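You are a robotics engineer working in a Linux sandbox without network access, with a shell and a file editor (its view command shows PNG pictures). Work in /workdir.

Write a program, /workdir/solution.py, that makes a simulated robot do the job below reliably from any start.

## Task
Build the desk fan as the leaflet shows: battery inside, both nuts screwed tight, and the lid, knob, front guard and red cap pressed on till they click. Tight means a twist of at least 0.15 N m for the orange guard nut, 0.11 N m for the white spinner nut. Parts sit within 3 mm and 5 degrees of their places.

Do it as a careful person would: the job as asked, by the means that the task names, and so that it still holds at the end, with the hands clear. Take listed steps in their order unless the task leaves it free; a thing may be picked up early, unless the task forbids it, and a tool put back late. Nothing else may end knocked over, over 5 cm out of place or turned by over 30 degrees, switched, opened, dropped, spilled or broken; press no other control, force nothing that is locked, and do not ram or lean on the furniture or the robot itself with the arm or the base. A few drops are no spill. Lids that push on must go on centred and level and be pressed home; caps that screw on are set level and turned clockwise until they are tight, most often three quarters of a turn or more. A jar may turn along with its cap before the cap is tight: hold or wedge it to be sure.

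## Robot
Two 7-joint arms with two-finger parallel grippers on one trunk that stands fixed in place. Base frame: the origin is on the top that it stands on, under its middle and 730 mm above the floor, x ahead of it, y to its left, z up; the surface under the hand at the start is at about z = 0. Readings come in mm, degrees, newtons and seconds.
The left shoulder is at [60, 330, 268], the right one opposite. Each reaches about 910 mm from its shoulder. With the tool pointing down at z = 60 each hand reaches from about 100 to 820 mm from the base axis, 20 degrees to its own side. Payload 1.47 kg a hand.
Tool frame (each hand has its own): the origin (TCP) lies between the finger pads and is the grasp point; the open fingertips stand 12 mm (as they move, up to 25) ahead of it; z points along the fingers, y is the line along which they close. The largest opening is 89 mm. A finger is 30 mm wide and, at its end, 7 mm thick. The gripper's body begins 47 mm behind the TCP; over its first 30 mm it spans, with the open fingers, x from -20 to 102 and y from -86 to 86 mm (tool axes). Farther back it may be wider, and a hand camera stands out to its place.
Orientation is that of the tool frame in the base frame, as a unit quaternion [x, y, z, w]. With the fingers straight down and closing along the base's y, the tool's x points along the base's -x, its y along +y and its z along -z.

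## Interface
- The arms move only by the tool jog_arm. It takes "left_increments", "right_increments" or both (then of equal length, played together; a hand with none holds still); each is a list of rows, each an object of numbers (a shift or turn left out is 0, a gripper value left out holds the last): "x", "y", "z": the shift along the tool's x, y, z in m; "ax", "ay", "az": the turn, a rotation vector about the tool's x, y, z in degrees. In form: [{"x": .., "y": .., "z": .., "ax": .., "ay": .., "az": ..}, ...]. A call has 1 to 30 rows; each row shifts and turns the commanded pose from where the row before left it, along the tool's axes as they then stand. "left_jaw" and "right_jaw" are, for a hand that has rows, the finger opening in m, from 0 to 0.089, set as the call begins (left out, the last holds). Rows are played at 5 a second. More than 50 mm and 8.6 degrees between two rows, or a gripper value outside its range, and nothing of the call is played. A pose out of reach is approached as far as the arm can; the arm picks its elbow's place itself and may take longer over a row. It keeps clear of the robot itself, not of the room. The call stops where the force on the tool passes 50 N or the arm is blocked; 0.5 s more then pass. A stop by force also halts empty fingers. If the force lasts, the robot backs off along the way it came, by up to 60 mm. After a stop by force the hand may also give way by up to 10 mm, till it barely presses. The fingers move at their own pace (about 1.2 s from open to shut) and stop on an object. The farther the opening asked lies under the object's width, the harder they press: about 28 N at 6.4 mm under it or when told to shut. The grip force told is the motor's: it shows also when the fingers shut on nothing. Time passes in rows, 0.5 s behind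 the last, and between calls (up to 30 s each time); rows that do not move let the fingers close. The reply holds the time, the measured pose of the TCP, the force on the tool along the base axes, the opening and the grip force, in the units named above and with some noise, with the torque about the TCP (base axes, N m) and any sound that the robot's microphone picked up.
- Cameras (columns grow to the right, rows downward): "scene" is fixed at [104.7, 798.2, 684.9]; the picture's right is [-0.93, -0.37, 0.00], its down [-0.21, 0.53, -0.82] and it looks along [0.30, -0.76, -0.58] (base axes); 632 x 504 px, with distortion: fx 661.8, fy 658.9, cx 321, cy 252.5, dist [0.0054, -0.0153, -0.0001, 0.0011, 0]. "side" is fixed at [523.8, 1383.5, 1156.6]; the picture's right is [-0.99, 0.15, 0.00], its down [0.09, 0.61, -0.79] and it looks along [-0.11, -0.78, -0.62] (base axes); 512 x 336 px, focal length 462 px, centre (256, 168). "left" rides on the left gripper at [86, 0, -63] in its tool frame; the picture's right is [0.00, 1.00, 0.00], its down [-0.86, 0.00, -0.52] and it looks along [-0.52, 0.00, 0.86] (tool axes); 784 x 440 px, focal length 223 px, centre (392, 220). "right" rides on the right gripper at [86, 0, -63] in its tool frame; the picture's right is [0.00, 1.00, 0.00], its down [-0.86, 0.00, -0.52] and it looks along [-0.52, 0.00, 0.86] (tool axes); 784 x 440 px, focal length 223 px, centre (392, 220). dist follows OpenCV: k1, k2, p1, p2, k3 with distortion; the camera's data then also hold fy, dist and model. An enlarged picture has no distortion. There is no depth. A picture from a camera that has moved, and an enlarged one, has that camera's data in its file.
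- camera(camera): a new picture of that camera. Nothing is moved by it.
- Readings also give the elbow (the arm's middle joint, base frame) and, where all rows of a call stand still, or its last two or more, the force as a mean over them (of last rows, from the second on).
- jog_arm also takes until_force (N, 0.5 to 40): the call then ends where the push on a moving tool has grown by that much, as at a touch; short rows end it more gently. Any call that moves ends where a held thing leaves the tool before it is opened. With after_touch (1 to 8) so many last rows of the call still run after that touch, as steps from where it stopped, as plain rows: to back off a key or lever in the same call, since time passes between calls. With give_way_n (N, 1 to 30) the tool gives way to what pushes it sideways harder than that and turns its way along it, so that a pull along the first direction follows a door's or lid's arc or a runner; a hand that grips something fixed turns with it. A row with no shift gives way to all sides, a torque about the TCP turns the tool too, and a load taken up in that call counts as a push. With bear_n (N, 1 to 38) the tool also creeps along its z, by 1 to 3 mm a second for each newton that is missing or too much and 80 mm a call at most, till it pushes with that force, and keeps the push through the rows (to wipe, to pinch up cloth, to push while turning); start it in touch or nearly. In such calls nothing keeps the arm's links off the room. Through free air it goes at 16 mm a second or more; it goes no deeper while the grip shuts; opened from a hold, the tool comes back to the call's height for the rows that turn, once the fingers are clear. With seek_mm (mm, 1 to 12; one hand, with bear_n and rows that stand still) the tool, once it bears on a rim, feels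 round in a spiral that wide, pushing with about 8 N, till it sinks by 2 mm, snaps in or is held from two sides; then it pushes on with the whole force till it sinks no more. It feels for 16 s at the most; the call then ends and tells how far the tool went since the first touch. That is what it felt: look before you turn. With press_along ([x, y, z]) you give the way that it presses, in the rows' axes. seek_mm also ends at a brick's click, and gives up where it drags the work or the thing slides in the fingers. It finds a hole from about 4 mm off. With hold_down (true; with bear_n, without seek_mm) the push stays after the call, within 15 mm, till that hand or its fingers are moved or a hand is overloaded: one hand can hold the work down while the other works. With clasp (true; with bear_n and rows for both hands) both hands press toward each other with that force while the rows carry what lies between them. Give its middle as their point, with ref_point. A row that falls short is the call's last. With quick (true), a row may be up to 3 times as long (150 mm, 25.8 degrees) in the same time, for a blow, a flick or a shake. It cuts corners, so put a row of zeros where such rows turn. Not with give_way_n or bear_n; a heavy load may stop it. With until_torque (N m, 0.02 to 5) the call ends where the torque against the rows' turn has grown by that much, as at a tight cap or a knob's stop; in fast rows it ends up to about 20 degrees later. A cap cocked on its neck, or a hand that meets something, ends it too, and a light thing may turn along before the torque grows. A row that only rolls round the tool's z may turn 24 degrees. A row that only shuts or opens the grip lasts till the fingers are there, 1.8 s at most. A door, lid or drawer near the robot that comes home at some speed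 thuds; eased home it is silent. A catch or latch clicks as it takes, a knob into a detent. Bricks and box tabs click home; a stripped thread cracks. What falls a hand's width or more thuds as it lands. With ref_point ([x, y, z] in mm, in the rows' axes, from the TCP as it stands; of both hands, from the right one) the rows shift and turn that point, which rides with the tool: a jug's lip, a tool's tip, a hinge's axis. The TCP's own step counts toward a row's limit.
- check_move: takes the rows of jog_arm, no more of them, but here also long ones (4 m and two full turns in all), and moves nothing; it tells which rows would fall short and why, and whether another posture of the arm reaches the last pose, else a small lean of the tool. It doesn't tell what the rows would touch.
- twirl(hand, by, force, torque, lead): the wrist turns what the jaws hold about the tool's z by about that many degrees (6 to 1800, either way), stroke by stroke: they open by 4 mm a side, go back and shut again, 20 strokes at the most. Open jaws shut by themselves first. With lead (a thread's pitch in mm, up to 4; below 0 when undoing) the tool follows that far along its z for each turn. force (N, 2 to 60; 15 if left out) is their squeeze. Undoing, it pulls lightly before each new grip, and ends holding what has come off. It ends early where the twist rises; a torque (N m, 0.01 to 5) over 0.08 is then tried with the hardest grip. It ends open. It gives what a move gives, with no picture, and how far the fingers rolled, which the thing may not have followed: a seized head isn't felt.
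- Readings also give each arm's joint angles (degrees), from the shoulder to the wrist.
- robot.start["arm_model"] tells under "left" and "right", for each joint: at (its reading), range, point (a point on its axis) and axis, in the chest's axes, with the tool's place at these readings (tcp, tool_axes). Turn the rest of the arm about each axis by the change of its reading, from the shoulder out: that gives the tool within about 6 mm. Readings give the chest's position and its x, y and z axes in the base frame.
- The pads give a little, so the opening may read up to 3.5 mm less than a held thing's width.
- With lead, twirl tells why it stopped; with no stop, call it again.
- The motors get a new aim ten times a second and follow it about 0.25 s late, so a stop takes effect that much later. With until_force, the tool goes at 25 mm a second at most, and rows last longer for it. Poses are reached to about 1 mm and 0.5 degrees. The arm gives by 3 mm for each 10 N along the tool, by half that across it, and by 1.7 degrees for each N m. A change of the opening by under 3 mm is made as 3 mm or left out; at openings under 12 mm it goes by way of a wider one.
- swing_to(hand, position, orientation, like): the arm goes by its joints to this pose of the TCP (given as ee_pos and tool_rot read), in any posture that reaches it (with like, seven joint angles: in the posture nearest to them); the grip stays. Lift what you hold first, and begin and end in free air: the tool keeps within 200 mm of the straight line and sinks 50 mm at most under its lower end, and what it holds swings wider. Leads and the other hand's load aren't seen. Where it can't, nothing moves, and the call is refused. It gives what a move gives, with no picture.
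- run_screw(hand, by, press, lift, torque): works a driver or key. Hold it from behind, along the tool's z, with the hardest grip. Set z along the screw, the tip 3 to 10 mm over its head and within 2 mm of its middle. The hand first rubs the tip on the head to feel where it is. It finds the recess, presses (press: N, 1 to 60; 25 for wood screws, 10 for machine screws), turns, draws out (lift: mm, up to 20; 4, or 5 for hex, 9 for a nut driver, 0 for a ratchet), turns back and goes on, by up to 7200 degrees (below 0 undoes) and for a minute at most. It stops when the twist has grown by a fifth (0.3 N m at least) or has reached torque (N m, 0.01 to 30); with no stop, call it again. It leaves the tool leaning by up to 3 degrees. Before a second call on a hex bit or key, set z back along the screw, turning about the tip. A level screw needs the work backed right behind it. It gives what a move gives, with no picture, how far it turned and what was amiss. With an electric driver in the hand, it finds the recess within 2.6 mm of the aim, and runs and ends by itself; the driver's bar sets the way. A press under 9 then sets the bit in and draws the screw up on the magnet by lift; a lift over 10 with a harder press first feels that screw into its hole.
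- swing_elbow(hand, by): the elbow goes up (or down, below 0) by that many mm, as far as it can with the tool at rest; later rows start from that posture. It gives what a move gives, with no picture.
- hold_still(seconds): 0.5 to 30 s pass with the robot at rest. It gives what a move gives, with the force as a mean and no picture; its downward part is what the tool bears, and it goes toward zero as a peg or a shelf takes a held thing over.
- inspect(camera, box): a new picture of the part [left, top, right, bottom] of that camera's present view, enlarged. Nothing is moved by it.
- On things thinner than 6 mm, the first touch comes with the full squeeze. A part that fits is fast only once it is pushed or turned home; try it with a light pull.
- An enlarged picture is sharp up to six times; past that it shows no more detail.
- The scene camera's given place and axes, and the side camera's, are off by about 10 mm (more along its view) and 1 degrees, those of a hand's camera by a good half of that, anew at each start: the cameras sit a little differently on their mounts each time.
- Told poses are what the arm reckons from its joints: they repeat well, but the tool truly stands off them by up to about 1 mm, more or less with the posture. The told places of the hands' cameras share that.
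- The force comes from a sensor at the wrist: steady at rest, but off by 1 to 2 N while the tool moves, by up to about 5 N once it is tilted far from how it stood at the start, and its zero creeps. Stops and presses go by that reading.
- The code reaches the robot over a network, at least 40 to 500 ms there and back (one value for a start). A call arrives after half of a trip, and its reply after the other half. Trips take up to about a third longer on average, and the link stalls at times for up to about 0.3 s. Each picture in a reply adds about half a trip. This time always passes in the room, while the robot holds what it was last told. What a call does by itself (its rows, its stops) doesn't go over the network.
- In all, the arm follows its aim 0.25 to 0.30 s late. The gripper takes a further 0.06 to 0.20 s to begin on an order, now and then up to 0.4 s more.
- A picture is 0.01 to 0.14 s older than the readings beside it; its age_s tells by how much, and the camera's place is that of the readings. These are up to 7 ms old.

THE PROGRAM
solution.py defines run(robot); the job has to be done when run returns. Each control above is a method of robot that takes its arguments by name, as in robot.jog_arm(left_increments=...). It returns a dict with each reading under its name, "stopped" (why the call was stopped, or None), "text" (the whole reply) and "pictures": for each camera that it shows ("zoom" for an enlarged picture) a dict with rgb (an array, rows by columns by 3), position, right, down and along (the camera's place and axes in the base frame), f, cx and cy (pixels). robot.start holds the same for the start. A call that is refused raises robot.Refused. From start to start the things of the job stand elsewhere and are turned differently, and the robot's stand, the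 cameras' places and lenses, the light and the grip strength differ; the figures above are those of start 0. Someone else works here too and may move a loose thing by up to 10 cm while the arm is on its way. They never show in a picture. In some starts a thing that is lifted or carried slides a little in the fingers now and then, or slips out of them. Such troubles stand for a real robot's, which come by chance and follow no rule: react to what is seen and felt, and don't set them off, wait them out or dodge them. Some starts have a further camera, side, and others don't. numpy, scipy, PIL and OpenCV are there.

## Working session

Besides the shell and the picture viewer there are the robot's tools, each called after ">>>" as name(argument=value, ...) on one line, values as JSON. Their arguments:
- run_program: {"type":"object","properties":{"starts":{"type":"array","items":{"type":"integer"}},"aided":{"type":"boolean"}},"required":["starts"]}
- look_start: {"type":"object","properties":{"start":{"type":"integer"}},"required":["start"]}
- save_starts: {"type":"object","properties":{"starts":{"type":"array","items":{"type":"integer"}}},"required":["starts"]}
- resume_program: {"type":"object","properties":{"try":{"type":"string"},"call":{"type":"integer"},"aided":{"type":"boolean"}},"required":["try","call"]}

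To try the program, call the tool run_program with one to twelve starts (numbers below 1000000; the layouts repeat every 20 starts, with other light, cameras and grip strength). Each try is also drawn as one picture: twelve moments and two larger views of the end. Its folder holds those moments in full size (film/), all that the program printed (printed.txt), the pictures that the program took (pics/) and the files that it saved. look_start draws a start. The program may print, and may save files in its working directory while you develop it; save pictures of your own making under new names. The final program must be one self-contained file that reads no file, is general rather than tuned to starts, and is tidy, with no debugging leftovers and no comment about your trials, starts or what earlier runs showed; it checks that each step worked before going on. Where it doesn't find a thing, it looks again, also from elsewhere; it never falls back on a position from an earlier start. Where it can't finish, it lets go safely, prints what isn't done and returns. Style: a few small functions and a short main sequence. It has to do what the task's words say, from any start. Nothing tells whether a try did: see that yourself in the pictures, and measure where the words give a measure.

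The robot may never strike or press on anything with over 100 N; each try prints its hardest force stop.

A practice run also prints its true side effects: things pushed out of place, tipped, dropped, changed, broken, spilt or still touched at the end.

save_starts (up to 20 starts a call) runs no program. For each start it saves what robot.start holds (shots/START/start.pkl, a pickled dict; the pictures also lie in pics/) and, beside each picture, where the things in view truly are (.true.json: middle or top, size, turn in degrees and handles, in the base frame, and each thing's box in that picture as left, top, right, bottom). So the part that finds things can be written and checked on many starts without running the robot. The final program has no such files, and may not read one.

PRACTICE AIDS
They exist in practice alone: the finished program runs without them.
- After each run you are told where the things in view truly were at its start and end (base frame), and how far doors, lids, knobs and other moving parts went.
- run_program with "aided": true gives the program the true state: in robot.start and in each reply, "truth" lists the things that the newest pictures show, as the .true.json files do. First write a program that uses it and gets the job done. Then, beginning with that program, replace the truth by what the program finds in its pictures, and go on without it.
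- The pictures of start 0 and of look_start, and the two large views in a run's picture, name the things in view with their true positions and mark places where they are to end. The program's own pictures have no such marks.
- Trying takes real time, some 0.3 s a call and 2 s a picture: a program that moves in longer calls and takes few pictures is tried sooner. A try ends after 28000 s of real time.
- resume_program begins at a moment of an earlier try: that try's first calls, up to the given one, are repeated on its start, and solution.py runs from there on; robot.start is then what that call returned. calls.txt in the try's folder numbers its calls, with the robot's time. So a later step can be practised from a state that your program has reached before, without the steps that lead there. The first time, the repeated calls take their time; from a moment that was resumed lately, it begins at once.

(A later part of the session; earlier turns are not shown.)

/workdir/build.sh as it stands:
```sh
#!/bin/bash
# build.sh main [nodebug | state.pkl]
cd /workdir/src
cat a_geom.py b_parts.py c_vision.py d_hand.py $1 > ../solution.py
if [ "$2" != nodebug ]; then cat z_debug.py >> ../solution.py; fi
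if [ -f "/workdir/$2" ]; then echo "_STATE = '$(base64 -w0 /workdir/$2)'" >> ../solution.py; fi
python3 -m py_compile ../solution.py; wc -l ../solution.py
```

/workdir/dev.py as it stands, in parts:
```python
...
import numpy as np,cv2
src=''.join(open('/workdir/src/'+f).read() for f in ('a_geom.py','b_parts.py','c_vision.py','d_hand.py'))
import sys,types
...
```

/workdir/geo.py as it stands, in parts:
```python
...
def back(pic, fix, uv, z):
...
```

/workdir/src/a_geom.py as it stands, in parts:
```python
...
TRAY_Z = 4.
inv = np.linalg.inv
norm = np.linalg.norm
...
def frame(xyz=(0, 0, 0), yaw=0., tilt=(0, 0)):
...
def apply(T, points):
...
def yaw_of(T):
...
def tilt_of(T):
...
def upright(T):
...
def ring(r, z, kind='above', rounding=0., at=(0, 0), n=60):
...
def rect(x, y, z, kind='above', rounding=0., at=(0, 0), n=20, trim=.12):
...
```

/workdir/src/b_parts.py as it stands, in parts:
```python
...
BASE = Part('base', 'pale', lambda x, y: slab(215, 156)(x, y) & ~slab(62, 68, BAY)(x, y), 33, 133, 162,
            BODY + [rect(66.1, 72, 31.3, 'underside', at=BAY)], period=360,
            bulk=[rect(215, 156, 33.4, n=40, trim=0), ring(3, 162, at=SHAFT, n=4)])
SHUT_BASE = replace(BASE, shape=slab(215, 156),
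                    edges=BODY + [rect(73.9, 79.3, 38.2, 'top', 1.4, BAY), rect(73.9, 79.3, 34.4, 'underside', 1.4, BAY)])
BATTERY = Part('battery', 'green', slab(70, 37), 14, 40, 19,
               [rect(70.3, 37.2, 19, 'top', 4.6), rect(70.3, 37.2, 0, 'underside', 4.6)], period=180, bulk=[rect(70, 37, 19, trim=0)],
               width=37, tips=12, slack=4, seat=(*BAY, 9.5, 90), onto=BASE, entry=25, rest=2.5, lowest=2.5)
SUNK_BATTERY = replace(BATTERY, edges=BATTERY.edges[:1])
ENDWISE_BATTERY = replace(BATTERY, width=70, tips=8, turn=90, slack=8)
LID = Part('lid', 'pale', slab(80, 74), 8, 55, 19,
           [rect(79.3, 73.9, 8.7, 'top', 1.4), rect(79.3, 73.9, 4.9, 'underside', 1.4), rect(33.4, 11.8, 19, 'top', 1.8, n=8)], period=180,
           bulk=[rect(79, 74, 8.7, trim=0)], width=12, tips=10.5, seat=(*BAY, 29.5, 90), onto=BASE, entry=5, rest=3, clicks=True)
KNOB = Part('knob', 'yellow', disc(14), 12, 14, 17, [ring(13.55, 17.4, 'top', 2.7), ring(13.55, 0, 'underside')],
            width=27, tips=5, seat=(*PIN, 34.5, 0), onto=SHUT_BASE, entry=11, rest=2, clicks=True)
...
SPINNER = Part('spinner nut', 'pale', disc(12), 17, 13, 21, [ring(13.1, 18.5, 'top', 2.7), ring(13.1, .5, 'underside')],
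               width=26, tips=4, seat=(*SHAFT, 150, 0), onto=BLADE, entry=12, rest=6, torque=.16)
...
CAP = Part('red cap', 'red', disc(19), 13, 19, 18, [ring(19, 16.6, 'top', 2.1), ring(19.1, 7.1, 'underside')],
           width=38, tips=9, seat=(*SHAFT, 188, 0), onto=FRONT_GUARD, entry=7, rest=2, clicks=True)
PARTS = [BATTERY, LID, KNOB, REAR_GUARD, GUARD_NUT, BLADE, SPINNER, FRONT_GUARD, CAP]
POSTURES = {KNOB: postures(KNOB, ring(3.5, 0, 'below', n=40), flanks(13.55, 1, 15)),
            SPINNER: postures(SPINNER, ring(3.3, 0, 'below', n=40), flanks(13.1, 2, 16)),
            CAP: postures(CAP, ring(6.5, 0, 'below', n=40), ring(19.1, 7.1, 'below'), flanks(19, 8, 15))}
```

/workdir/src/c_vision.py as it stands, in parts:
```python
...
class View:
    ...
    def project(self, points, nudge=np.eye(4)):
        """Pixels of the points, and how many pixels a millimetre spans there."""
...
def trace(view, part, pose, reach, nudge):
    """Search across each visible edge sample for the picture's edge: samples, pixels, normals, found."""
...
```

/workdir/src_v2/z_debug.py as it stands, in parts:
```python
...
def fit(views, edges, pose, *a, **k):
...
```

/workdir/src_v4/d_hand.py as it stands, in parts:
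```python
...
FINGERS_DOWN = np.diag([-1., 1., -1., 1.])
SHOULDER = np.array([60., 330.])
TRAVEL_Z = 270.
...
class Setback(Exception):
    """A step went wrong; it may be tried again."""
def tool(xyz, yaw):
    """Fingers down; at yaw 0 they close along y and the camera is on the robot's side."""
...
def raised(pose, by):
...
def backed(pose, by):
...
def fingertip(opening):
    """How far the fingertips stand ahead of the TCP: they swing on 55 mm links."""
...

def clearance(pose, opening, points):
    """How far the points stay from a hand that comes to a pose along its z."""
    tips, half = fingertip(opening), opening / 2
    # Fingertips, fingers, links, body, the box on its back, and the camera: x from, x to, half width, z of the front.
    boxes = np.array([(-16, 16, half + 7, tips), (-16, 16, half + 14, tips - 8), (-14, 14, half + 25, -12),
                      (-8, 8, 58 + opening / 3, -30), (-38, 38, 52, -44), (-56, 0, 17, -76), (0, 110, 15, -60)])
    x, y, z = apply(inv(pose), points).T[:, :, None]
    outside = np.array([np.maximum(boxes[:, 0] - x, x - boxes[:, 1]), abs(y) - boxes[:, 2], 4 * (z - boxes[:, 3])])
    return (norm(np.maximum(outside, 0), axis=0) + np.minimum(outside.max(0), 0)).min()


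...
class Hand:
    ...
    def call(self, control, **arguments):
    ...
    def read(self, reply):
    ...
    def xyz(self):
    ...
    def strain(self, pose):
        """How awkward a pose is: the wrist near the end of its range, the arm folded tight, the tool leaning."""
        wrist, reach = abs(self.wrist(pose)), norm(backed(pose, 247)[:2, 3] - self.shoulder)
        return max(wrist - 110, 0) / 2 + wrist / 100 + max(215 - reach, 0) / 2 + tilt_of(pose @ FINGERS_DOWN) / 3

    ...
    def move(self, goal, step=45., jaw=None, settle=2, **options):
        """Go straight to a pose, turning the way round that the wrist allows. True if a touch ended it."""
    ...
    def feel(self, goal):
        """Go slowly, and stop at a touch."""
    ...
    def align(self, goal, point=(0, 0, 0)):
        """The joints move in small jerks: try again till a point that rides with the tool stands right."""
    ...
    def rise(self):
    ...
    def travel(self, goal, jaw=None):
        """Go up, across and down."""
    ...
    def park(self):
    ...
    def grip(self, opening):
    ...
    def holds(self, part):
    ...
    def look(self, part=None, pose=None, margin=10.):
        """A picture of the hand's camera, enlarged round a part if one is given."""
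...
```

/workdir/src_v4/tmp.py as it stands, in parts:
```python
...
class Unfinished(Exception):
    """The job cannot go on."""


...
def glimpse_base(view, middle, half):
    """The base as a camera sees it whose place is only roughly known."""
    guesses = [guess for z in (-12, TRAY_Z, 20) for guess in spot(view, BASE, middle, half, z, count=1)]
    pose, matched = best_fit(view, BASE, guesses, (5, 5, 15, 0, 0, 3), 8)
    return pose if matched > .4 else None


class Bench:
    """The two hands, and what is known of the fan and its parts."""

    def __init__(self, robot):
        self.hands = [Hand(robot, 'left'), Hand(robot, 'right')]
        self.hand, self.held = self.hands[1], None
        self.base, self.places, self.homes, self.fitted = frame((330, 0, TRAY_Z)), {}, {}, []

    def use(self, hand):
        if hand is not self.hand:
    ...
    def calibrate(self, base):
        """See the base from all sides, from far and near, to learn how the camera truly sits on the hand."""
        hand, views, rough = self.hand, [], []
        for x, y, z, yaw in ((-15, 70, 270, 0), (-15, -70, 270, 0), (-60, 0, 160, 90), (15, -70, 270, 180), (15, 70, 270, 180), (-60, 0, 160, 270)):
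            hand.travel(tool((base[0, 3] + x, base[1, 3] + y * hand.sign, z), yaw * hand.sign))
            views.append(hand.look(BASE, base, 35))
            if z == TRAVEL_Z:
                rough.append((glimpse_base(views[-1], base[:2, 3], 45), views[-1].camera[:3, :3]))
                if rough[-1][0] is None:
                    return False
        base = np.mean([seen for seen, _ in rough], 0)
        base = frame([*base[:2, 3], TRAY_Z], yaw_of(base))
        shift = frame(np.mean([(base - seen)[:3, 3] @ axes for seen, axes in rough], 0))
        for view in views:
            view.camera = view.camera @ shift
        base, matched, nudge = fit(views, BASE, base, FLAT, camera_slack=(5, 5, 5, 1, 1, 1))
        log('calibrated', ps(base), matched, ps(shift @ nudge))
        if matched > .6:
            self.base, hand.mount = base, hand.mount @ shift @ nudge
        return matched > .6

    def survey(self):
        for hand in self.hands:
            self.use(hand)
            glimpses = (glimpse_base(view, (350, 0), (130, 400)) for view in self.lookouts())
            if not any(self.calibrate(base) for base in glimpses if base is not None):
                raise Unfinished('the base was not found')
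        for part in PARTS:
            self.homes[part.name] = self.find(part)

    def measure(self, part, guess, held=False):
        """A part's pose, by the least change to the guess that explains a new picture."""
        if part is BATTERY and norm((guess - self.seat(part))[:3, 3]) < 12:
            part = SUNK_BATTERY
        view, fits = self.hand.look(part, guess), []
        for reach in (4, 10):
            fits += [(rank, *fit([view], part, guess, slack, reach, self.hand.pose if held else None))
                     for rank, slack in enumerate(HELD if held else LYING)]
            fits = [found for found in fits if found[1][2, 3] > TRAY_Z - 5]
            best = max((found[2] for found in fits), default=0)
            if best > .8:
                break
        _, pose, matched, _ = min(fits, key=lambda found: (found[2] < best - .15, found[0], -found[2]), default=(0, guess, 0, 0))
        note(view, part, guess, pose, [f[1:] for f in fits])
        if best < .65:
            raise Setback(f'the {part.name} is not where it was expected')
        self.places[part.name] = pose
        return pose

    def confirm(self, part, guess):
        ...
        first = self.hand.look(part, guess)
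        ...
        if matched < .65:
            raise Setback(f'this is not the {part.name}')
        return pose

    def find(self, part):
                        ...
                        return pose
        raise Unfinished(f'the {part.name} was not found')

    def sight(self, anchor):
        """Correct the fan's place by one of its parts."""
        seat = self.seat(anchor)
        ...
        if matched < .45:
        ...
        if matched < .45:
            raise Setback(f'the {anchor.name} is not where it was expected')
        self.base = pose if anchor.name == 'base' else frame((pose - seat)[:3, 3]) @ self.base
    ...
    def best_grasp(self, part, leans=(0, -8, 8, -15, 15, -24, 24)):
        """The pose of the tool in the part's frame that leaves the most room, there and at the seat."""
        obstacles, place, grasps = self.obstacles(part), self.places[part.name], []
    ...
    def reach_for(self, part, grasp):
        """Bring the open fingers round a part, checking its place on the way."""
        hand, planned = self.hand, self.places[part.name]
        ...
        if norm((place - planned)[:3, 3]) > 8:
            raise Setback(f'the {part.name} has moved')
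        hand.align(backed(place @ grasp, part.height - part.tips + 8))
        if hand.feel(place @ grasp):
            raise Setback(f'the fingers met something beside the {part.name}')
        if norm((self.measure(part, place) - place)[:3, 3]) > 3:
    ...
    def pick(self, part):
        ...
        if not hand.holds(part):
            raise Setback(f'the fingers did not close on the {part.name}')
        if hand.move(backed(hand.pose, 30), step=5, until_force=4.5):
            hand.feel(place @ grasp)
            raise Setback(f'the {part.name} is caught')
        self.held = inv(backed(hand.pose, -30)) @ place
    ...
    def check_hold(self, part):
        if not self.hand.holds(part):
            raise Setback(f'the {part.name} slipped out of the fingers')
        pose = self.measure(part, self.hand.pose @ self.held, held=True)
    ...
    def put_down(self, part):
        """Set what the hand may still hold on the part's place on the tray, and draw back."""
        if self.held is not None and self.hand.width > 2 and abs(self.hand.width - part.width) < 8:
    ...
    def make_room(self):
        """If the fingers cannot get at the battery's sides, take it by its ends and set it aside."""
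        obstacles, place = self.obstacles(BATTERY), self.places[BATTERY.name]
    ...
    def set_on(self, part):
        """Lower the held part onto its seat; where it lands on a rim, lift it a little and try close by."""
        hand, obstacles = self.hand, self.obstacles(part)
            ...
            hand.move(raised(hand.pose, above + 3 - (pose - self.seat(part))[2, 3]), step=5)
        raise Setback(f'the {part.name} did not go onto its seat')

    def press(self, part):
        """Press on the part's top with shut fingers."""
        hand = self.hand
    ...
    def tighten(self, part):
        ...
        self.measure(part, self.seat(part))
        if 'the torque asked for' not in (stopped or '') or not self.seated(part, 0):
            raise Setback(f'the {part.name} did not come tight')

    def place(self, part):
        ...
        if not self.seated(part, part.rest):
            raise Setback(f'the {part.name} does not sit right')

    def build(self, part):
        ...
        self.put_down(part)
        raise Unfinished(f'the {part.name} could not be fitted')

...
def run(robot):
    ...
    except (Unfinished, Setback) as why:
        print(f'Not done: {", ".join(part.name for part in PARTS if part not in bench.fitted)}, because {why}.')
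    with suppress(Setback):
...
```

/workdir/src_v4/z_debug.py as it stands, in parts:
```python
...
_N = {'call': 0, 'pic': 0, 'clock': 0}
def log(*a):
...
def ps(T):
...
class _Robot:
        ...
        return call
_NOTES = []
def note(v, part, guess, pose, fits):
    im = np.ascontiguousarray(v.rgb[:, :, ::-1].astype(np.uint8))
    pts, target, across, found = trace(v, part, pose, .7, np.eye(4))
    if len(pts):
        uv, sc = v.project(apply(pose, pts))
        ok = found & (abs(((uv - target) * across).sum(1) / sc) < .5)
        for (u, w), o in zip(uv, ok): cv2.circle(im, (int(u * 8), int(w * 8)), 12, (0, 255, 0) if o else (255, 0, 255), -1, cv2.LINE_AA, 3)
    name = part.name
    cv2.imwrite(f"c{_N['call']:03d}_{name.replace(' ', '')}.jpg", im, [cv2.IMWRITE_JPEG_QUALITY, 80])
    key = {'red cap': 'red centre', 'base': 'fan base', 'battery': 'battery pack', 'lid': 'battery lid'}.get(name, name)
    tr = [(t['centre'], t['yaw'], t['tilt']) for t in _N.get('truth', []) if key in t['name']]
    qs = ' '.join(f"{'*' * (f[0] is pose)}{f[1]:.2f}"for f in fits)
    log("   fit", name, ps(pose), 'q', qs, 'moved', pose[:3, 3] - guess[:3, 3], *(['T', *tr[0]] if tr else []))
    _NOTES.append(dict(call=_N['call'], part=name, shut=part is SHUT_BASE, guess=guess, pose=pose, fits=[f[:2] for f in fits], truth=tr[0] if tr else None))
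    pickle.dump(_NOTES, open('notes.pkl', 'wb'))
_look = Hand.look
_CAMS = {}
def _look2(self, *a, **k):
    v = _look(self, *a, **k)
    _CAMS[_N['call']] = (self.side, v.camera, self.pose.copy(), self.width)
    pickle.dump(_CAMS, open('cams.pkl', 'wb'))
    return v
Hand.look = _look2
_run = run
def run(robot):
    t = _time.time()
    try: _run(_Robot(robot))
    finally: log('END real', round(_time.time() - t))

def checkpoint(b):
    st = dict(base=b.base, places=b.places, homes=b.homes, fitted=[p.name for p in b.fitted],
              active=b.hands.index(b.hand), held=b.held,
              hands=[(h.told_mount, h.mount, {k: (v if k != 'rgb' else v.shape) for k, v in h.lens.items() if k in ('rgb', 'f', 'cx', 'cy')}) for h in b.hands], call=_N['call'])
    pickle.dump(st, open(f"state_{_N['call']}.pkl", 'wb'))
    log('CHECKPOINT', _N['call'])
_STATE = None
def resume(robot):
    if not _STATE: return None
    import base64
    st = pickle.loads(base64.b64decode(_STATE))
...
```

```bash
cd /workdir; cat > src/e_work.py <<'E'


# ---------------------------------------------------------------- the work

# The ways in which a part may have moved, the likelier first: as it lies, and in the tool's axes as it is held.
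LYING = FLAT, LEVEL, FREE = [(6, 6, 0, 0, 0, 6), (6, 6, 6, 0, 0, 6), (6, 6, 6, 8, 8, 6)]
HELD = [(0, 3, 0, 0, 0, 3), (0, 3, 6, 0, 0, 3), LEVEL, FREE]
# Where the hand looks from (x and y from the base, and turn), and where it looks (height, half depth and half width).
LOOKOUTS = [(0, 0, 0), (0, 200, 0), (15, 200, 180), (15, 0, 180), (0, -120, 0), (15, -120, 180)]
SEARCHES = [(TRAY_Z, 200, 480), (40, 200, 480), (105, 170, 170), (150, 170, 170), (190, 170, 170), (0, 320, 680)]
# The tray's rim and the plane in front of the leaflet's stand, as seen from the base.
SURROUNDINGS = np.r_[rect(300, 760, 4, at=(30, 0), n=80, trim=0)[:, 0], [(215, y, 100) for y in range(-500, 600, 10)]]


class Unfinished(Exception):
    """The job cannot go on."""


def around(radius, n):
    return [frame((radius * np.cos(a), radius * np.sin(a), 0)) for a in np.arange(n) * 4 * np.pi / n]


def best_fit(view, part, guesses, slack, reach=4.):
    return max((fit([view], part, guess, slack, reach)[:2] for guess in guesses), key=lambda found: found[1], default=(None, 0))


def explain(view, part, guess, holder=None):
    """The least change to a pose that explains a picture, and how well the picture can be explained at all."""
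    fits = []
    for reach in (4, 10):
        fits += [(rank, *fit([view], part, raised(guess, -sunk), slack, reach, holder)[:2])
                 for rank, slack in enumerate(LYING if holder is None else HELD) for sunk in ((0, 4, 8) if rank == 1 else (0,))]
        fits = [found for found in fits if found[1][2, 3] > TRAY_Z - 9]
        best = max((found[2] for found in fits), default=0)
        if best > .85:
            break
    return min(fits, key=lambda found: (found[2] < best - .15, found[0], -found[2]), default=(0, guess))[1], best


def identify(view, part, guess):
    """The first of a part's postures that explains a picture about as well as any, and its pose."""
    fits = [(lying, *best_fit(view, lying, [guess @ frame(yaw=yaw) for yaw in range(0, lying.period or 1, 20)], LEVEL, 6))
            for lying in POSTURES[part]]
    return next(found[:2] for found in fits if found[2] > max(other[2] for other in fits) - .1)


def glimpse_base(view, middle, half):
    """The base as a camera sees it whose place is only roughly known."""
    guesses = [guess for z in (-12, TRAY_Z, 20) for guess in spot(view, BASE, middle, half, z, count=1)]
    pose, matched = best_fit(view, BASE, guesses, (5, 5, 15, 0, 0, 3), 8)
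    return pose if matched > .4 else None


class Bench:
    """The two hands, and what is known of the fan and its parts."""

    def __init__(self, robot):
        self.hands = [Hand(robot, 'left'), Hand(robot, 'right')]
        self.hand, self.held = self.hands[1], None
        self.base, self.places, self.homes, self.fitted = frame((330, 0, TRAY_Z)), {}, {}, []

    def use(self, hand):
        if hand is not self.hand:
            self.hand.park()
        self.hand = hand

    def turn_to(self, part):
        """Use the nearer arm, unless the part lies right at its foot."""
        distance = lambda hand: norm(self.places[part.name][:2, 3] - hand.shoulder)
        self.use(min(self.hands, key=lambda hand: (distance(hand) < 135, distance(hand))))

    def seat(self, part):
        return self.base @ frame(part.seat[:3], part.seat[3])

    def seated(self, part, above):
        pose = self.places[part.name]
        error = (pose - self.seat(part))[:3, 3]
        return norm(error[:2]) < 6 and -4 < error[2] + part.radius * np.radians(tilt_of(pose)) < above + 3

    # Finding things

    def lookouts(self):
        for x, y, yaw in LOOKOUTS:
            self.hand.travel(tool(self.base[:3, 3] + (x, y * self.hand.sign, 285), yaw))
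            yield self.hand.look()

    def calibrate(self, base):
        """See the base from all sides, from far and near, to learn how the camera truly sits on the hand."""
        hand, views, rough = self.hand, [], []
        for x, y, z, yaw in ((-15, 70, 270, 0), (-15, -70, 270, 0), (-60, 0, 160, 90), (15, -70, 270, 180), (15, 70, 270, 180), (-60, 0, 160, 270)):
            hand.travel(tool((base[0, 3] + x, base[1, 3] + y * hand.sign, z), yaw * hand.sign))
            views.append(hand.look(BASE, base, 35))
            if z == TRAVEL_Z:
                rough.append((glimpse_base(views[-1], base[:2, 3], 45), views[-1].camera[:3, :3]))
                if rough[-1][0] is None:
                    return False
        base = np.mean([seen for seen, _ in rough], 0)
        base = frame([*base[:2, 3], TRAY_Z], yaw_of(base))
        shift = frame(np.mean([(base - seen)[:3, 3] @ axes for seen, axes in rough], 0))
        for view in views:
            view.camera = view.camera @ shift
        base, matched, nudge = fit(views, BASE, base, FLAT, camera_slack=(5, 5, 5, 1, 1, 1))
        if matched > .6:
            self.base, hand.mount = base, hand.mount @ shift @ nudge
        return matched > .6

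    def survey(self):
        for hand in self.hands:
            self.use(hand)
            glimpses = (glimpse_base(view, (350, 0), (130, 400)) for view in self.lookouts())
            if not any(self.calibrate(base) for base in glimpses if base is not None):
                raise Unfinished('the base was not found')
        for part in PARTS:
            self.find(part)
        self.homes = dict(self.places)

    def measure(self, part, guess, holder=None):
        """A part's pose in a new picture."""
        if part is BATTERY and norm((guess - self.seat(part))[:3, 3]) < 12:
            part = SUNK_BATTERY
        pose, matched = explain(self.hand.look(part, guess), part, guess, holder)
        if matched < .65:
            raise Setback(f'the {part.name} is not where it was expected')
        self.places[part.name] = pose
        return pose

    def examine(self, part, guess):
        """Make sure of a part near a guess, and tell its posture. Off the tray, a second picture from aside gives its height."""
        hand = self.hand
        if part in POSTURES:
            part, guess = identify(hand.look(part, guess, 15), part, guess)
        pose = self.measure(part, guess)
        if pose[2, 3] > TRAY_Z + 8:
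            hand.rise()
            first = hand.look(part, pose)
            hand.move(frame((0, np.copysign(60, pose[1, 3] - hand.xyz[1]), 0)) @ hand.pose)
            self.places[part.name], matched, _ = fit([first, hand.look(part, pose, 25)], part, pose, FREE, 10)
            if matched < .6:
                raise Setback(f'this is not the {part.name}')
        return part

    def find(self, part):
        """Look for a part where it was last, then on the tray, on top of the fan and on the table. Returns its posture."""
        if part.name in self.places:
            with suppress(Setback):
                return self.examine(part, upright(self.places[part.name]))
        for view in self.lookouts():
            for z, depth, width in SEARCHES:
                for guess in spot(view, part, self.base[:2, 3] + (200 - depth, 0), (depth, width), z):
                    with suppress(Setback):
                        return self.examine(part, guess)
        raise Unfinished(f'the {part.name} was not found')

    def sight(self, anchor):
        """Correct the fan's place by one of its parts."""
        seat = self.seat(anchor)
        pose, matched = best_fit(self.hand.look(anchor, seat, 18), anchor, [shift @ seat for shift in around(0, 1) + around(7, 7)], FLAT)
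        if matched < .38:
            for guess in spot(self.hand.look(), anchor, seat[:2, 3], 130, seat[2, 3], count=1):
                pose, matched = best_fit(self.hand.look(anchor, guess), anchor, [guess, guess @ frame(yaw=180)], FLAT)
        if matched < .38:
            raise Setback(f'the {anchor.name} is not where it was expected')
        self.base = pose if anchor.name == 'base' else frame((pose - seat)[:3, 3]) @ self.base

    # Picking up and putting down

    def obstacles(self, but):
        things = [(part, self.seat(part) if part is BASE or part in self.fitted else self.places[part.name])
                  for part in [BASE] + PARTS if part.name != but.name]
        return np.concatenate([apply(self.base, SURROUNDINGS), *(ring(65, 200, at=hand.shoulder)[:, 0] for hand in self.hands),
                               *(apply(pose, np.concatenate([*part.edges, *part.bulk])[:, 0]) for part, pose in things)])

    def merit(self, part, pose, obstacles):
        room = clearance(pose, part.width + 14, obstacles)
        return 3 * min(room, 3) + min(room, 15) + min(room, 40) / 10 - self.hand.strain(pose)

    def best_grasp(self, part, leans=(0, -8, 8, -15, 15, -24, 24)):
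        """The pose of the tool in the part's frame that leaves the most room, there and at the seat."""
        obstacles, place = self.obstacles(part), self.places[part.name]
        grasps = [frame(yaw=yaw + part.turn) @ pinch(part, (0, side, part.tips + max(15 * np.sin(np.radians(abs(lean))) - 1.5, 0)), lean)
                  for lean in leans for yaw in range(0, 360, part.period or 15) for side in {part.offset, -part.offset}]
        seats = [self.seat(part) @ frame(yaw=yaw) for yaw in range(0, 360, part.period or 90)]
        return max(grasps, key=lambda grasp: self.merit(part, place @ grasp, obstacles)
                   + max(self.merit(part, seat @ grasp, obstacles) for seat in seats) / (2 if part.period else 5))

    def reach_for(self, part, grasp):
        """Bring the open fingers round a part, checking its place on the way."""
        hand, planned = self.hand, self.places[part.name]
        place = self.measure(part, planned)
        if norm((place - planned)[:3, 3]) > 8:
            raise Setback(f'the {part.name} has moved')
        hand.align(backed(place @ grasp, part.height - part.tips + 8))
        if hand.feel(place @ grasp):
            raise Setback(f'the fingers met something beside the {part.name}')
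        if norm((self.measure(part, place) - place)[:3, 3]) > 3:
            raise Setback(f'the {part.name} has moved')

    def pick(self, part):
        hand, grasp = self.hand, self.best_grasp(part)
        hand.travel(backed(self.places[part.name] @ grasp, 45), jaw=part.width + 14)
        self.reach_for(part, grasp)
        place = self.places[part.name]
        if place[2, 3] < TRAY_Z + 3:
            self.homes[part.name] = upright(place)
        hand.grip(part.width - 9)
        if not hand.holds(part):
            raise Setback(f'the fingers did not close on the {part.name}')
        if hand.move(backed(hand.pose, 30), step=5, until_force=4.5):
            hand.feel(place @ grasp)
            raise Setback(f'the {part.name} is caught')
        self.held = inv(backed(hand.pose, -30)) @ place
        self.check_hold(part)

    def check_hold(self, part):
        hand = self.hand
        if not hand.holds(part):
            raise Setback(f'the {part.name} slipped out of the fingers')
        pose = self.measure(part, hand.pose @ self.held, hand.pose)
        self.held = inv(hand.pose) @ pose

    def let_go(self, part):
        hand, self.held = self.hand, None
        hand.grip(max(hand.width, part.width + part.slack))
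        if hand.xyz[2] < TRAVEL_Z - 25:
            hand.move(backed(hand.pose, 25), step=10, settle=0)
            hand.move(backed(hand.pose, 20), jaw=part.width + 14)

    def put_down(self, part):
        """Set what the hand may still hold on the part's place on the tray, and draw back."""
        if self.held is not None:
            self.places[part.name] = home = self.homes[part.name]
            if self.hand.width > max(part.width - 8, 2):
                self.hand.travel(raised(home @ inv(self.held), 25))
                self.hand.feel(raised(home @ inv(self.held), -4))
        self.let_go(part)

    def make_room(self):
        """If the fingers cannot get at the battery's sides, take it by its ends and set it aside."""
        obstacles, place = self.obstacles(BATTERY), self.places[BATTERY.name]
        grasp = self.best_grasp(BATTERY)
        room = lambda pose: clearance(pose @ grasp, BATTERY.width + 14, obstacles)
        if room(place) < 1 and not self.seated(BATTERY, 20):
            self.pick(ENDWISE_BATTERY)
            spots = [shift @ frame((*place[:2, 3], TRAY_Z), yaw_of(place)) for radius in (20, 35, 50) for shift in around(radius, 15)]
            self.homes[BATTERY.name] = max(spots, key=lambda pose: min(room(pose), 10, clearance(pose @ inv(self.held), 84, obstacles)))
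            self.put_down(ENDWISE_BATTERY)

    def stand_up(self, part):
        """Carry a part that has fallen over to a free spot, and tip it there by quarter turns."""
        hand, obstacles = self.hand, self.obstacles(part)
        spots = [self.base @ frame((x, y * hand.sign, 0), yaw)
                 for x in range(-80, 150, 36) for y in range(-200, 350, 36) for yaw in range(0, 360, 30)]
        spot = max(spots, key=lambda spot: sum(self.merit(part, spot @ pinch(part, (0, 0, 12), lean), obstacles) for lean in (-30, 60)))
        self.pick(part)
        self.homes[part.name] = spot @ frame(yaw=-yaw_of(inv(self.held) @ FINGERS_DOWN))
        self.put_down(part)
        for before, after in part.quarters:
            grasp = pinch(part, (after - 12, 0, 9.5), -30)
            tipped = spot @ frame((0, 0, after), tilt=(0, 90)) @ raised(grasp, -before)
            hand.move(raised(spot @ grasp, 12))
            hand.feel(spot @ grasp)
            hand.grip(part.width - 9)
            hand.move(raised(spot @ grasp, 15))
            hand.move(raised(tipped, 15))
            hand.feel(raised(tipped, -2))
            hand.grip(part.width + 14)
        hand.move(spot @ pinch(part, (0, 0, 60), 0))

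    # Fitting

    def set_on(self, part):
        """Lower the held part onto its seat; where it lands on a rim, lift it a little and try close by."""
        hand, obstacles = self.hand, self.obstacles(part)
        turn = max((frame(yaw=yaw) for yaw in range(0, 360, part.period or 15)),
                   key=lambda turn: self.merit(part, self.seat(part) @ turn @ inv(self.held), obstacles))
        goal = lambda above: raised(self.seat(part) @ turn @ inv(self.held), above)
        hand.travel(goal(TRAVEL_Z - goal(0)[2, 3]))
        self.check_hold(part)
        self.sight(part.onto)
        hand.move(goal(part.entry + 12))
        self.check_hold(part)
        above = part.entry
        for shift in around(0, 1) + around(.9, 5) + around(1.9, 7):
            hand.align(shift @ goal(above + 3), self.held[:3, 3])
            hand.feel(shift @ goal(part.lowest))
            self.check_hold(part)
            if self.seated(part, part.rest):
                return
            pose = self.places[part.name]
            above = min(pose[2, 3] + part.radius * np.radians(tilt_of(pose)) - self.seat(part)[2, 3], part.entry + 2)
            hand.move(raised(hand.pose, above + 3 - (pose - self.seat(part))[2, 3]), step=5)
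        raise Setback(f'the {part.name} did not go onto its seat')

    def press(self, part):
        """Press on the part's top with shut fingers."""
        hand = self.hand
        top = apply(self.places[part.name], (0, 0, part.height + fingertip(0)))
        obstacles = self.obstacles(part)
        top = max((tool(top, yaw) for yaw in range(0, 360, 15)), key=lambda pose: self.merit(part, pose, obstacles))
        hand.grip(0)
        (hand.move if norm((top - hand.pose)[:2, 3]) < 40 else hand.travel)(raised(top, 25))
        hand.align(raised(top, 8))
        hand.feel(raised(top, -6))
        hand.press()
        hand.move(raised(top, 30), jaw=part.width + 14)

    def tighten(self, part):
        hand, grasp = self.hand, self.best_grasp(part, leans=[0])
        above = raised(self.places[part.name] @ grasp, 45)
        (hand.move if norm((above - hand.pose)[:2, 3]) < 40 else hand.travel)(above, jaw=part.width + 14)
        self.reach_for(part, grasp)
        for _ in range(4):
            stopped = hand.read(hand.call('twirl', hand=hand.side, by=1080, lead=1., torque=part.torque))['stopped']
            if stopped:
                break
        hand.move(raised(hand.pose, 45))
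        self.measure(part, self.seat(part))
        if 'the torque asked for' not in (stopped or '') or not self.seated(part, 0):
            raise Setback(f'the {part.name} did not come tight')

    def place(self, part):
        self.turn_to(part)
        if part is BATTERY:
            self.make_room()
        self.pick(part)
        self.set_on(part)
        self.let_go(part)
        self.measure(part, upright(self.places[part.name]))
        if not self.seated(part, part.rest):
            raise Setback(f'the {part.name} does not sit right')

    def recover(self, part):
        """Free the hand, find out anew where the part and its neighbours are, and stand it up if it has fallen over."""
        self.put_down(part)
        lying = self.find(part)
        for loose in PARTS[PARTS.index(part) + 1:]:
            if norm((self.places[loose.name] - self.places[part.name])[:3, 3]) < loose.radius + part.radius + 50:
                with suppress(Unfinished):
                    self.find(loose)
        if lying is not part:
            self.turn_to(part)
            self.stand_up(lying)
            if self.find(part) is not part:
                raise Setback(f'the {part.name} does not stand upright')
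        if norm((self.places[part.name] - self.seat(part))[:2, 3]) < 20:
            self.hand.rise()
            self.sight(BASE if part in (BATTERY, LID) else SHUT_BASE)

    def build(self, part):
        heard = lambda: sum(hand.clicks for hand in self.hands)
        before = heard()
        clicked = lambda: part.clicks and heard() > before
        for attempt in range(8):
            try:
                if attempt:
                    self.recover(part)
                if not self.seated(part, part.rest):
                    self.place(part)
                if part.torque:
                    self.tighten(part)
                if part.clicks and not clicked():
                    self.press(part)
                if clicked() or not part.clicks:
                    return
            except Setback:
                if clicked():
                    return self.let_go(part)
        self.put_down(part)
        raise Unfinished(f'the {part.name} could not be fitted')


def run(robot):
    bench = Bench(robot)
    try:
        bench.survey()
        for part in PARTS:
            bench.build(part)
            bench.fitted.append(part)
    except (Unfinished, Setback) as why:
        print(f'Not done: {", ".join(part.name for part in PARTS if part not in bench.fitted)}, because {why}.')
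    with suppress(Setback):
        bench.hand.park()
E
python3 - <<'E'
def sub(f,a,b):
    s=open('/workdir/src/'+f).read(); assert s.count(a)==1,(f,a,s.count(a)); open('/workdir/src/'+f,'w').write(s.replace(a,b))
sub('d_hand.py','''def clearance(pose''','''def pinch(part, tips, lean):
    """The tool with its fingertips at a place, spanning a part along y and leaning about that line."""
    return backed(tool(tips, 0) @ frame(tilt=(0, lean)), fingertip(part.width))


def clearance(pose''')
sub('d_hand.py','the arm folded tight, the tool leaning','the arm folded or stretched, the tool leaning')
sub('d_hand.py','max(215 - reach, 0) / 2','max(215 - reach, reach - 620, 0) / 2')
s=open('/workdir/src/z_debug.py').read()
head=s[:s.index('_NOTES = []')]
tail='''_NOTES = []
def note(v, part, guess, pose, q, kind, **more):
    im = np.ascontiguousarray(v.rgb[:, :, ::-1].astype(np.uint8))
    pts, target, across, found = trace(v, part, pose, .7, np.eye(4))
    if len(pts):
        uv, sc = v.project(apply(pose, pts))
        ok = found & (abs(((uv - target) * across).sum(1) / sc) < .5)
        for (u, w), o in zip(uv, ok): cv2.circle(im, (int(u * 8), int(w * 8)), 12, (0, 255, 0) if o else (255, 0, 255), -1, cv2.LINE_AA, 3)
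    name = part.name
    cv2.imwrite(f"c{_N['call']:03d}_{name.replace(' ', '')}.jpg", im, [cv2.IMWRITE_JPEG_QUALITY, 80])
    key = {'red cap': 'red centre', 'base': 'fan base', 'battery': 'battery pack', 'lid': 'battery lid'}.get(name, name)
    tr = [(t['centre'], t['yaw'], t['tilt']) for t in _N.get('truth', []) if key in t['name']]
    log("  ", kind, name, len(part.quarters) or '', ps(pose), f'q {q:.2f}', 'moved', pose[:3, 3] - guess[:3, 3], *(['T', *tr[0]] if tr else []))
    _NOTES.append(dict(call=_N['call'], kind=kind, part=name, quarters=len(part.quarters), sunk=part is SUNK_BATTERY, shut=part is SHUT_BASE, guess=guess, pose=pose, q=q, truth=tr[0] if tr else None, **more))
    pickle.dump(_NOTES, open('notes.pkl', 'wb'))
def _after(owner, name):
    def deco(hook):
        old = owner[name] if isinstance(owner, dict) else getattr(owner, name)
        def new(*a, **k):
            r = old(*a, **k); hook(r, *a, **k); return r
        owner.__setitem__(name, new) if isinstance(owner, dict) else setattr(owner, name, new)
    return deco
_CAMS = {}
@_after(Hand, 'look')
def _(v, self, *a, **k):
    _CAMS[_N['call']] = (self.side, v.camera, self.pose.copy(), self.width)
    pickle.dump(_CAMS, open('cams.pkl', 'wb'))
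@_after(globals(), 'explain')
def _(r, v, part, guess, holder=None): note(v, part, guess, r[0], r[1], 'fit' if holder is None else 'held')
@_after(globals(), 'best_fit')
def _(r, v, part, guesses, slack, reach=4.):
    if slack is FLAT: note(v, part, guesses[0], r[0], r[1], 'sight')
    if slack is LEVEL: log('   posture', part.name, len(part.quarters), ps(r[0]), f'q {r[1]:.2f}')
@_after(globals(), 'fit')
def _(r, views, part, *a, **k):
    if len(views) > 1: log('confirm' if len(views) == 2 else 'calibrated', part.name, ps(r[0]), f'q {r[1]:.2f}')
@_after(Bench, 'seated')
def _(r, b, part, above): log('seat', (b.places[part.name] - b.seat(part))[:3, 3], round(tilt_of(b.places[part.name]), 1))
@_after(Bench, 'best_grasp')
def _(g, b, part, **k): log('grasp', ps(b.places[part.name] @ g @ FINGERS_DOWN), 'room', round(clearance(b.places[part.name] @ g, part.width + 14, b.obstacles(part)), 1))
@_after(Bench, 'find')
def _(r, b, part): log('FOUND', part.name, len(r.quarters), ps(b.places[part.name]))
@_after(Bench, 'stand_up')
def _(r, b, part): log('RIGHTED', part.name, len(part.quarters))
def _setback(self, why): log('setback', why); _N['why'] = why
Setback.__init__ = _setback
_STATE = None
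def checkpoint(b, recovering=False):
    st = dict(base=b.base, places=b.places, homes=b.homes, fitted=[p.name for p in b.fitted], active=b.hands.index(b.hand), held=b.held, recovering=recovering,
              hands=[(h.told_mount, h.mount, {k: (v if k != 'rgb' else v.shape) for k, v in h.lens.items() if k in ('rgb', 'f', 'cx', 'cy')}) for h in b.hands], call=_N['call'])
    pickle.dump(st, open(f"state_{_N['call']}.pkl", 'wb'))
    log('CHECKPOINT', _N['call'])
_init, _survey, _build, _recover = Bench.__init__, Bench.survey, Bench.build, Bench.recover
def _init2(b, robot):
    if not _STATE: return _init(b, robot)
    import base64
    st = pickle.loads(base64.b64decode(_STATE))
    b.hands = []
    rep = robot._r.hold_still(seconds=.5); _N['call'] = st['call'] + 1
    for side, (told, mount, lens) in zip(('left', 'right'), st['hands']):
        h = Hand.__new__(Hand); h.robot, h.side, h.sign, h.clicks = robot, side, 1 if side == 'left' else -1, 0
        h.shoulder = SHOULDER * (1, h.sign); h.read(rep); h.told_mount, h.mount, h.lens = told, mount, dict(lens, rgb=np.zeros(lens['rgb'], np.uint8)); b.hands.append(h)
    b.base, b.hand, b.held = st['base'], b.hands[st['active']], st.get('held')
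    b.places, b.homes, _N['recovering'] = st['places'], st['homes'], st.get('recovering')
    b.fitted = [p for p in PARTS if p.name in st.get('fitted', [])]
def _build2(b, part):
    if part in b.fitted: return
    checkpoint(b); log('=====', part.name)
    if _N.pop('recovering', None):
        with suppress(Setback): _recover(b, part)
    _build(b, part)
def _recover2(b, part):
    log('SETBACK', _N.pop('why', 'no click')); checkpoint(b, True); _recover(b, part)
Bench.__init__, Bench.survey, Bench.build, Bench.recover = _init2, lambda b: _STATE or _survey(b), _build2, _recover2
_run = run
def run(robot):
    t = _time.time()
    try: _run(_Robot(robot))
    finally: log('END real', round(_time.time() - t))
'''
open('/workdir/src/z_debug.py','w').write(head+tail)
E
cat > src/f_right.py <<'E'

def run(robot):
    bench = Bench(robot)
    for part in RIGHT:
        log('=====', part.name)
        for attempt in range(3):
            try:
                bench.recover(part); break
            except Setback as why: print(part.name, why)
        bench.hand.rise()
        rep = robot.camera(camera=bench.hand.side)
        print(part.name, [(t['centre'], t['tilt']) for t in rep.get('truth', []) if part.name.split()[0] in t['name'].split()])
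RIGHT = [KNOB, SPINNER, CAP]
E
cat src/e_work.py src/f_right.py > src/tmp.py; ./build.sh tmp.py runs/023_start22/state_67.pkl; cat lg.sh
```

```text
988 ../solution.py
#!/bin/bash
# lg.sh run [from-call] : the log without plain moves
d=$(ls -d /workdir/runs/$1* | head -1)
grep -v "jog_a .  -> .*F \[.\{0,22\}\] M \[[^]]*\]  $" $d/log.txt | awk -v n=${2:-0} -v m=${3:-9999} '{c=substr($0,2,3)+0; if (c>=n && c<=m) print}' | sed -e "s/jog_a //; s/left_jaw/jaw/; s/right_jaw/jaw/; s/stopped in row/row/; s/ (left hand)//; s/ (right hand)//; s/'//g; s/  */ /g" | cut -c1-${4:-330}
```

```bash
cd /workdir; sed -i 's/^    bench = Bench(robot)$/    bench = Bench(robot); bench.hand = bench.hands[0]; bench.use(bench.hands[1])/' src/f_right.py; cat src/e_work.py src/f_right.py > src/tmp.py; ./build.sh tmp.py runs/023_start22/state_67.pkl
```

```text
988 ../solution.py
```

>>> resume_program(try="024_start22", call=447, aided=true)

```text
start 22: the program ran to its end; ended at 1201 s after 215 calls; force stops 0; side effects: none; picture: runs/028_start22/film.png
truly, at the start (base frame, mm): desk fan base middle [332.0, -52.0, 85.0], turned -90.0 degrees; green battery pack middle [437.0, 84.0, 14.0], turned 0.0 degrees; white rear guard middle [416.0, 231.0, 24.0], turned -90.0 degrees; blue fan blade middle [288.0, 109.0, 15.0], turned -120.0 degrees; grey battery lid middle [273.0, -204.0, 14.0], turned -90.0 degrees; yellow speed knob middle [263.0, -292.0, 13.0], turned -90.0 degrees; orange guard nut middle [373.0, -186.0, 11.0], turned -90.0 degrees; white spinner nut middle [448.0, -186.0, 15.0], turned -90.0 degrees; blue rimmed front guard middle [415.0, -333.0, 33.0], turned -90.0 degrees; red centre cap middle [263.0, -362.0, 13.0], turned -90.0 degrees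; black parts tray middle [362.0, -51.0, 4.0], turned -90.0 degrees; fan leaflet middle [635.0, 275.0, 133.0], turned -89.0 degrees
truly, at the end (base frame, mm): desk fan base middle [332.0, -51.0, 85.0], turned -90.0 degrees; green battery pack middle [383.0, 65.0, 14.0], turned 0.0 degrees; white rear guard middle [416.0, 231.0, 24.0], turned -90.0 degrees; blue fan blade middle [284.0, 121.0, 15.0], turned -139.0 degrees; grey battery lid middle [264.0, -201.0, 14.0], turned -90.0 degrees; yellow speed knob middle [250.0, -314.0, 13.0], turned -152.0 degrees; orange guard nut middle [373.0, -186.0, 11.0], turned -90.0 degrees; white spinner nut middle [273.0, -348.0, 15.0], turned -106.0 degrees; blue rimmed front guard middle [415.0, -333.0, 33.0], turned -90.0 degrees; red centre cap middle [241.0, -261.0, 13.0], turned -113.0 degrees; black parts tray middle [363.0, -51.0, 4.0], turned -90.0 degrees; fan leaflet middle [635.0, 275.0, 133.0], turned -89.0 degrees
knob the hand fell short of its goal
knob the hand fell short of its goal
knob the hand fell short of its goal
knob [([253.0, -391.0, 252.0], 90)]
spinner nut the hand fell short of its goal
spinner nut the hand fell short of its goal
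spinner nut [([273.0, -348.0, 15.0], 0)]
red cap the red cap does not stand upright
red cap [([241.0, -261.0, 13.0], 0)]
```

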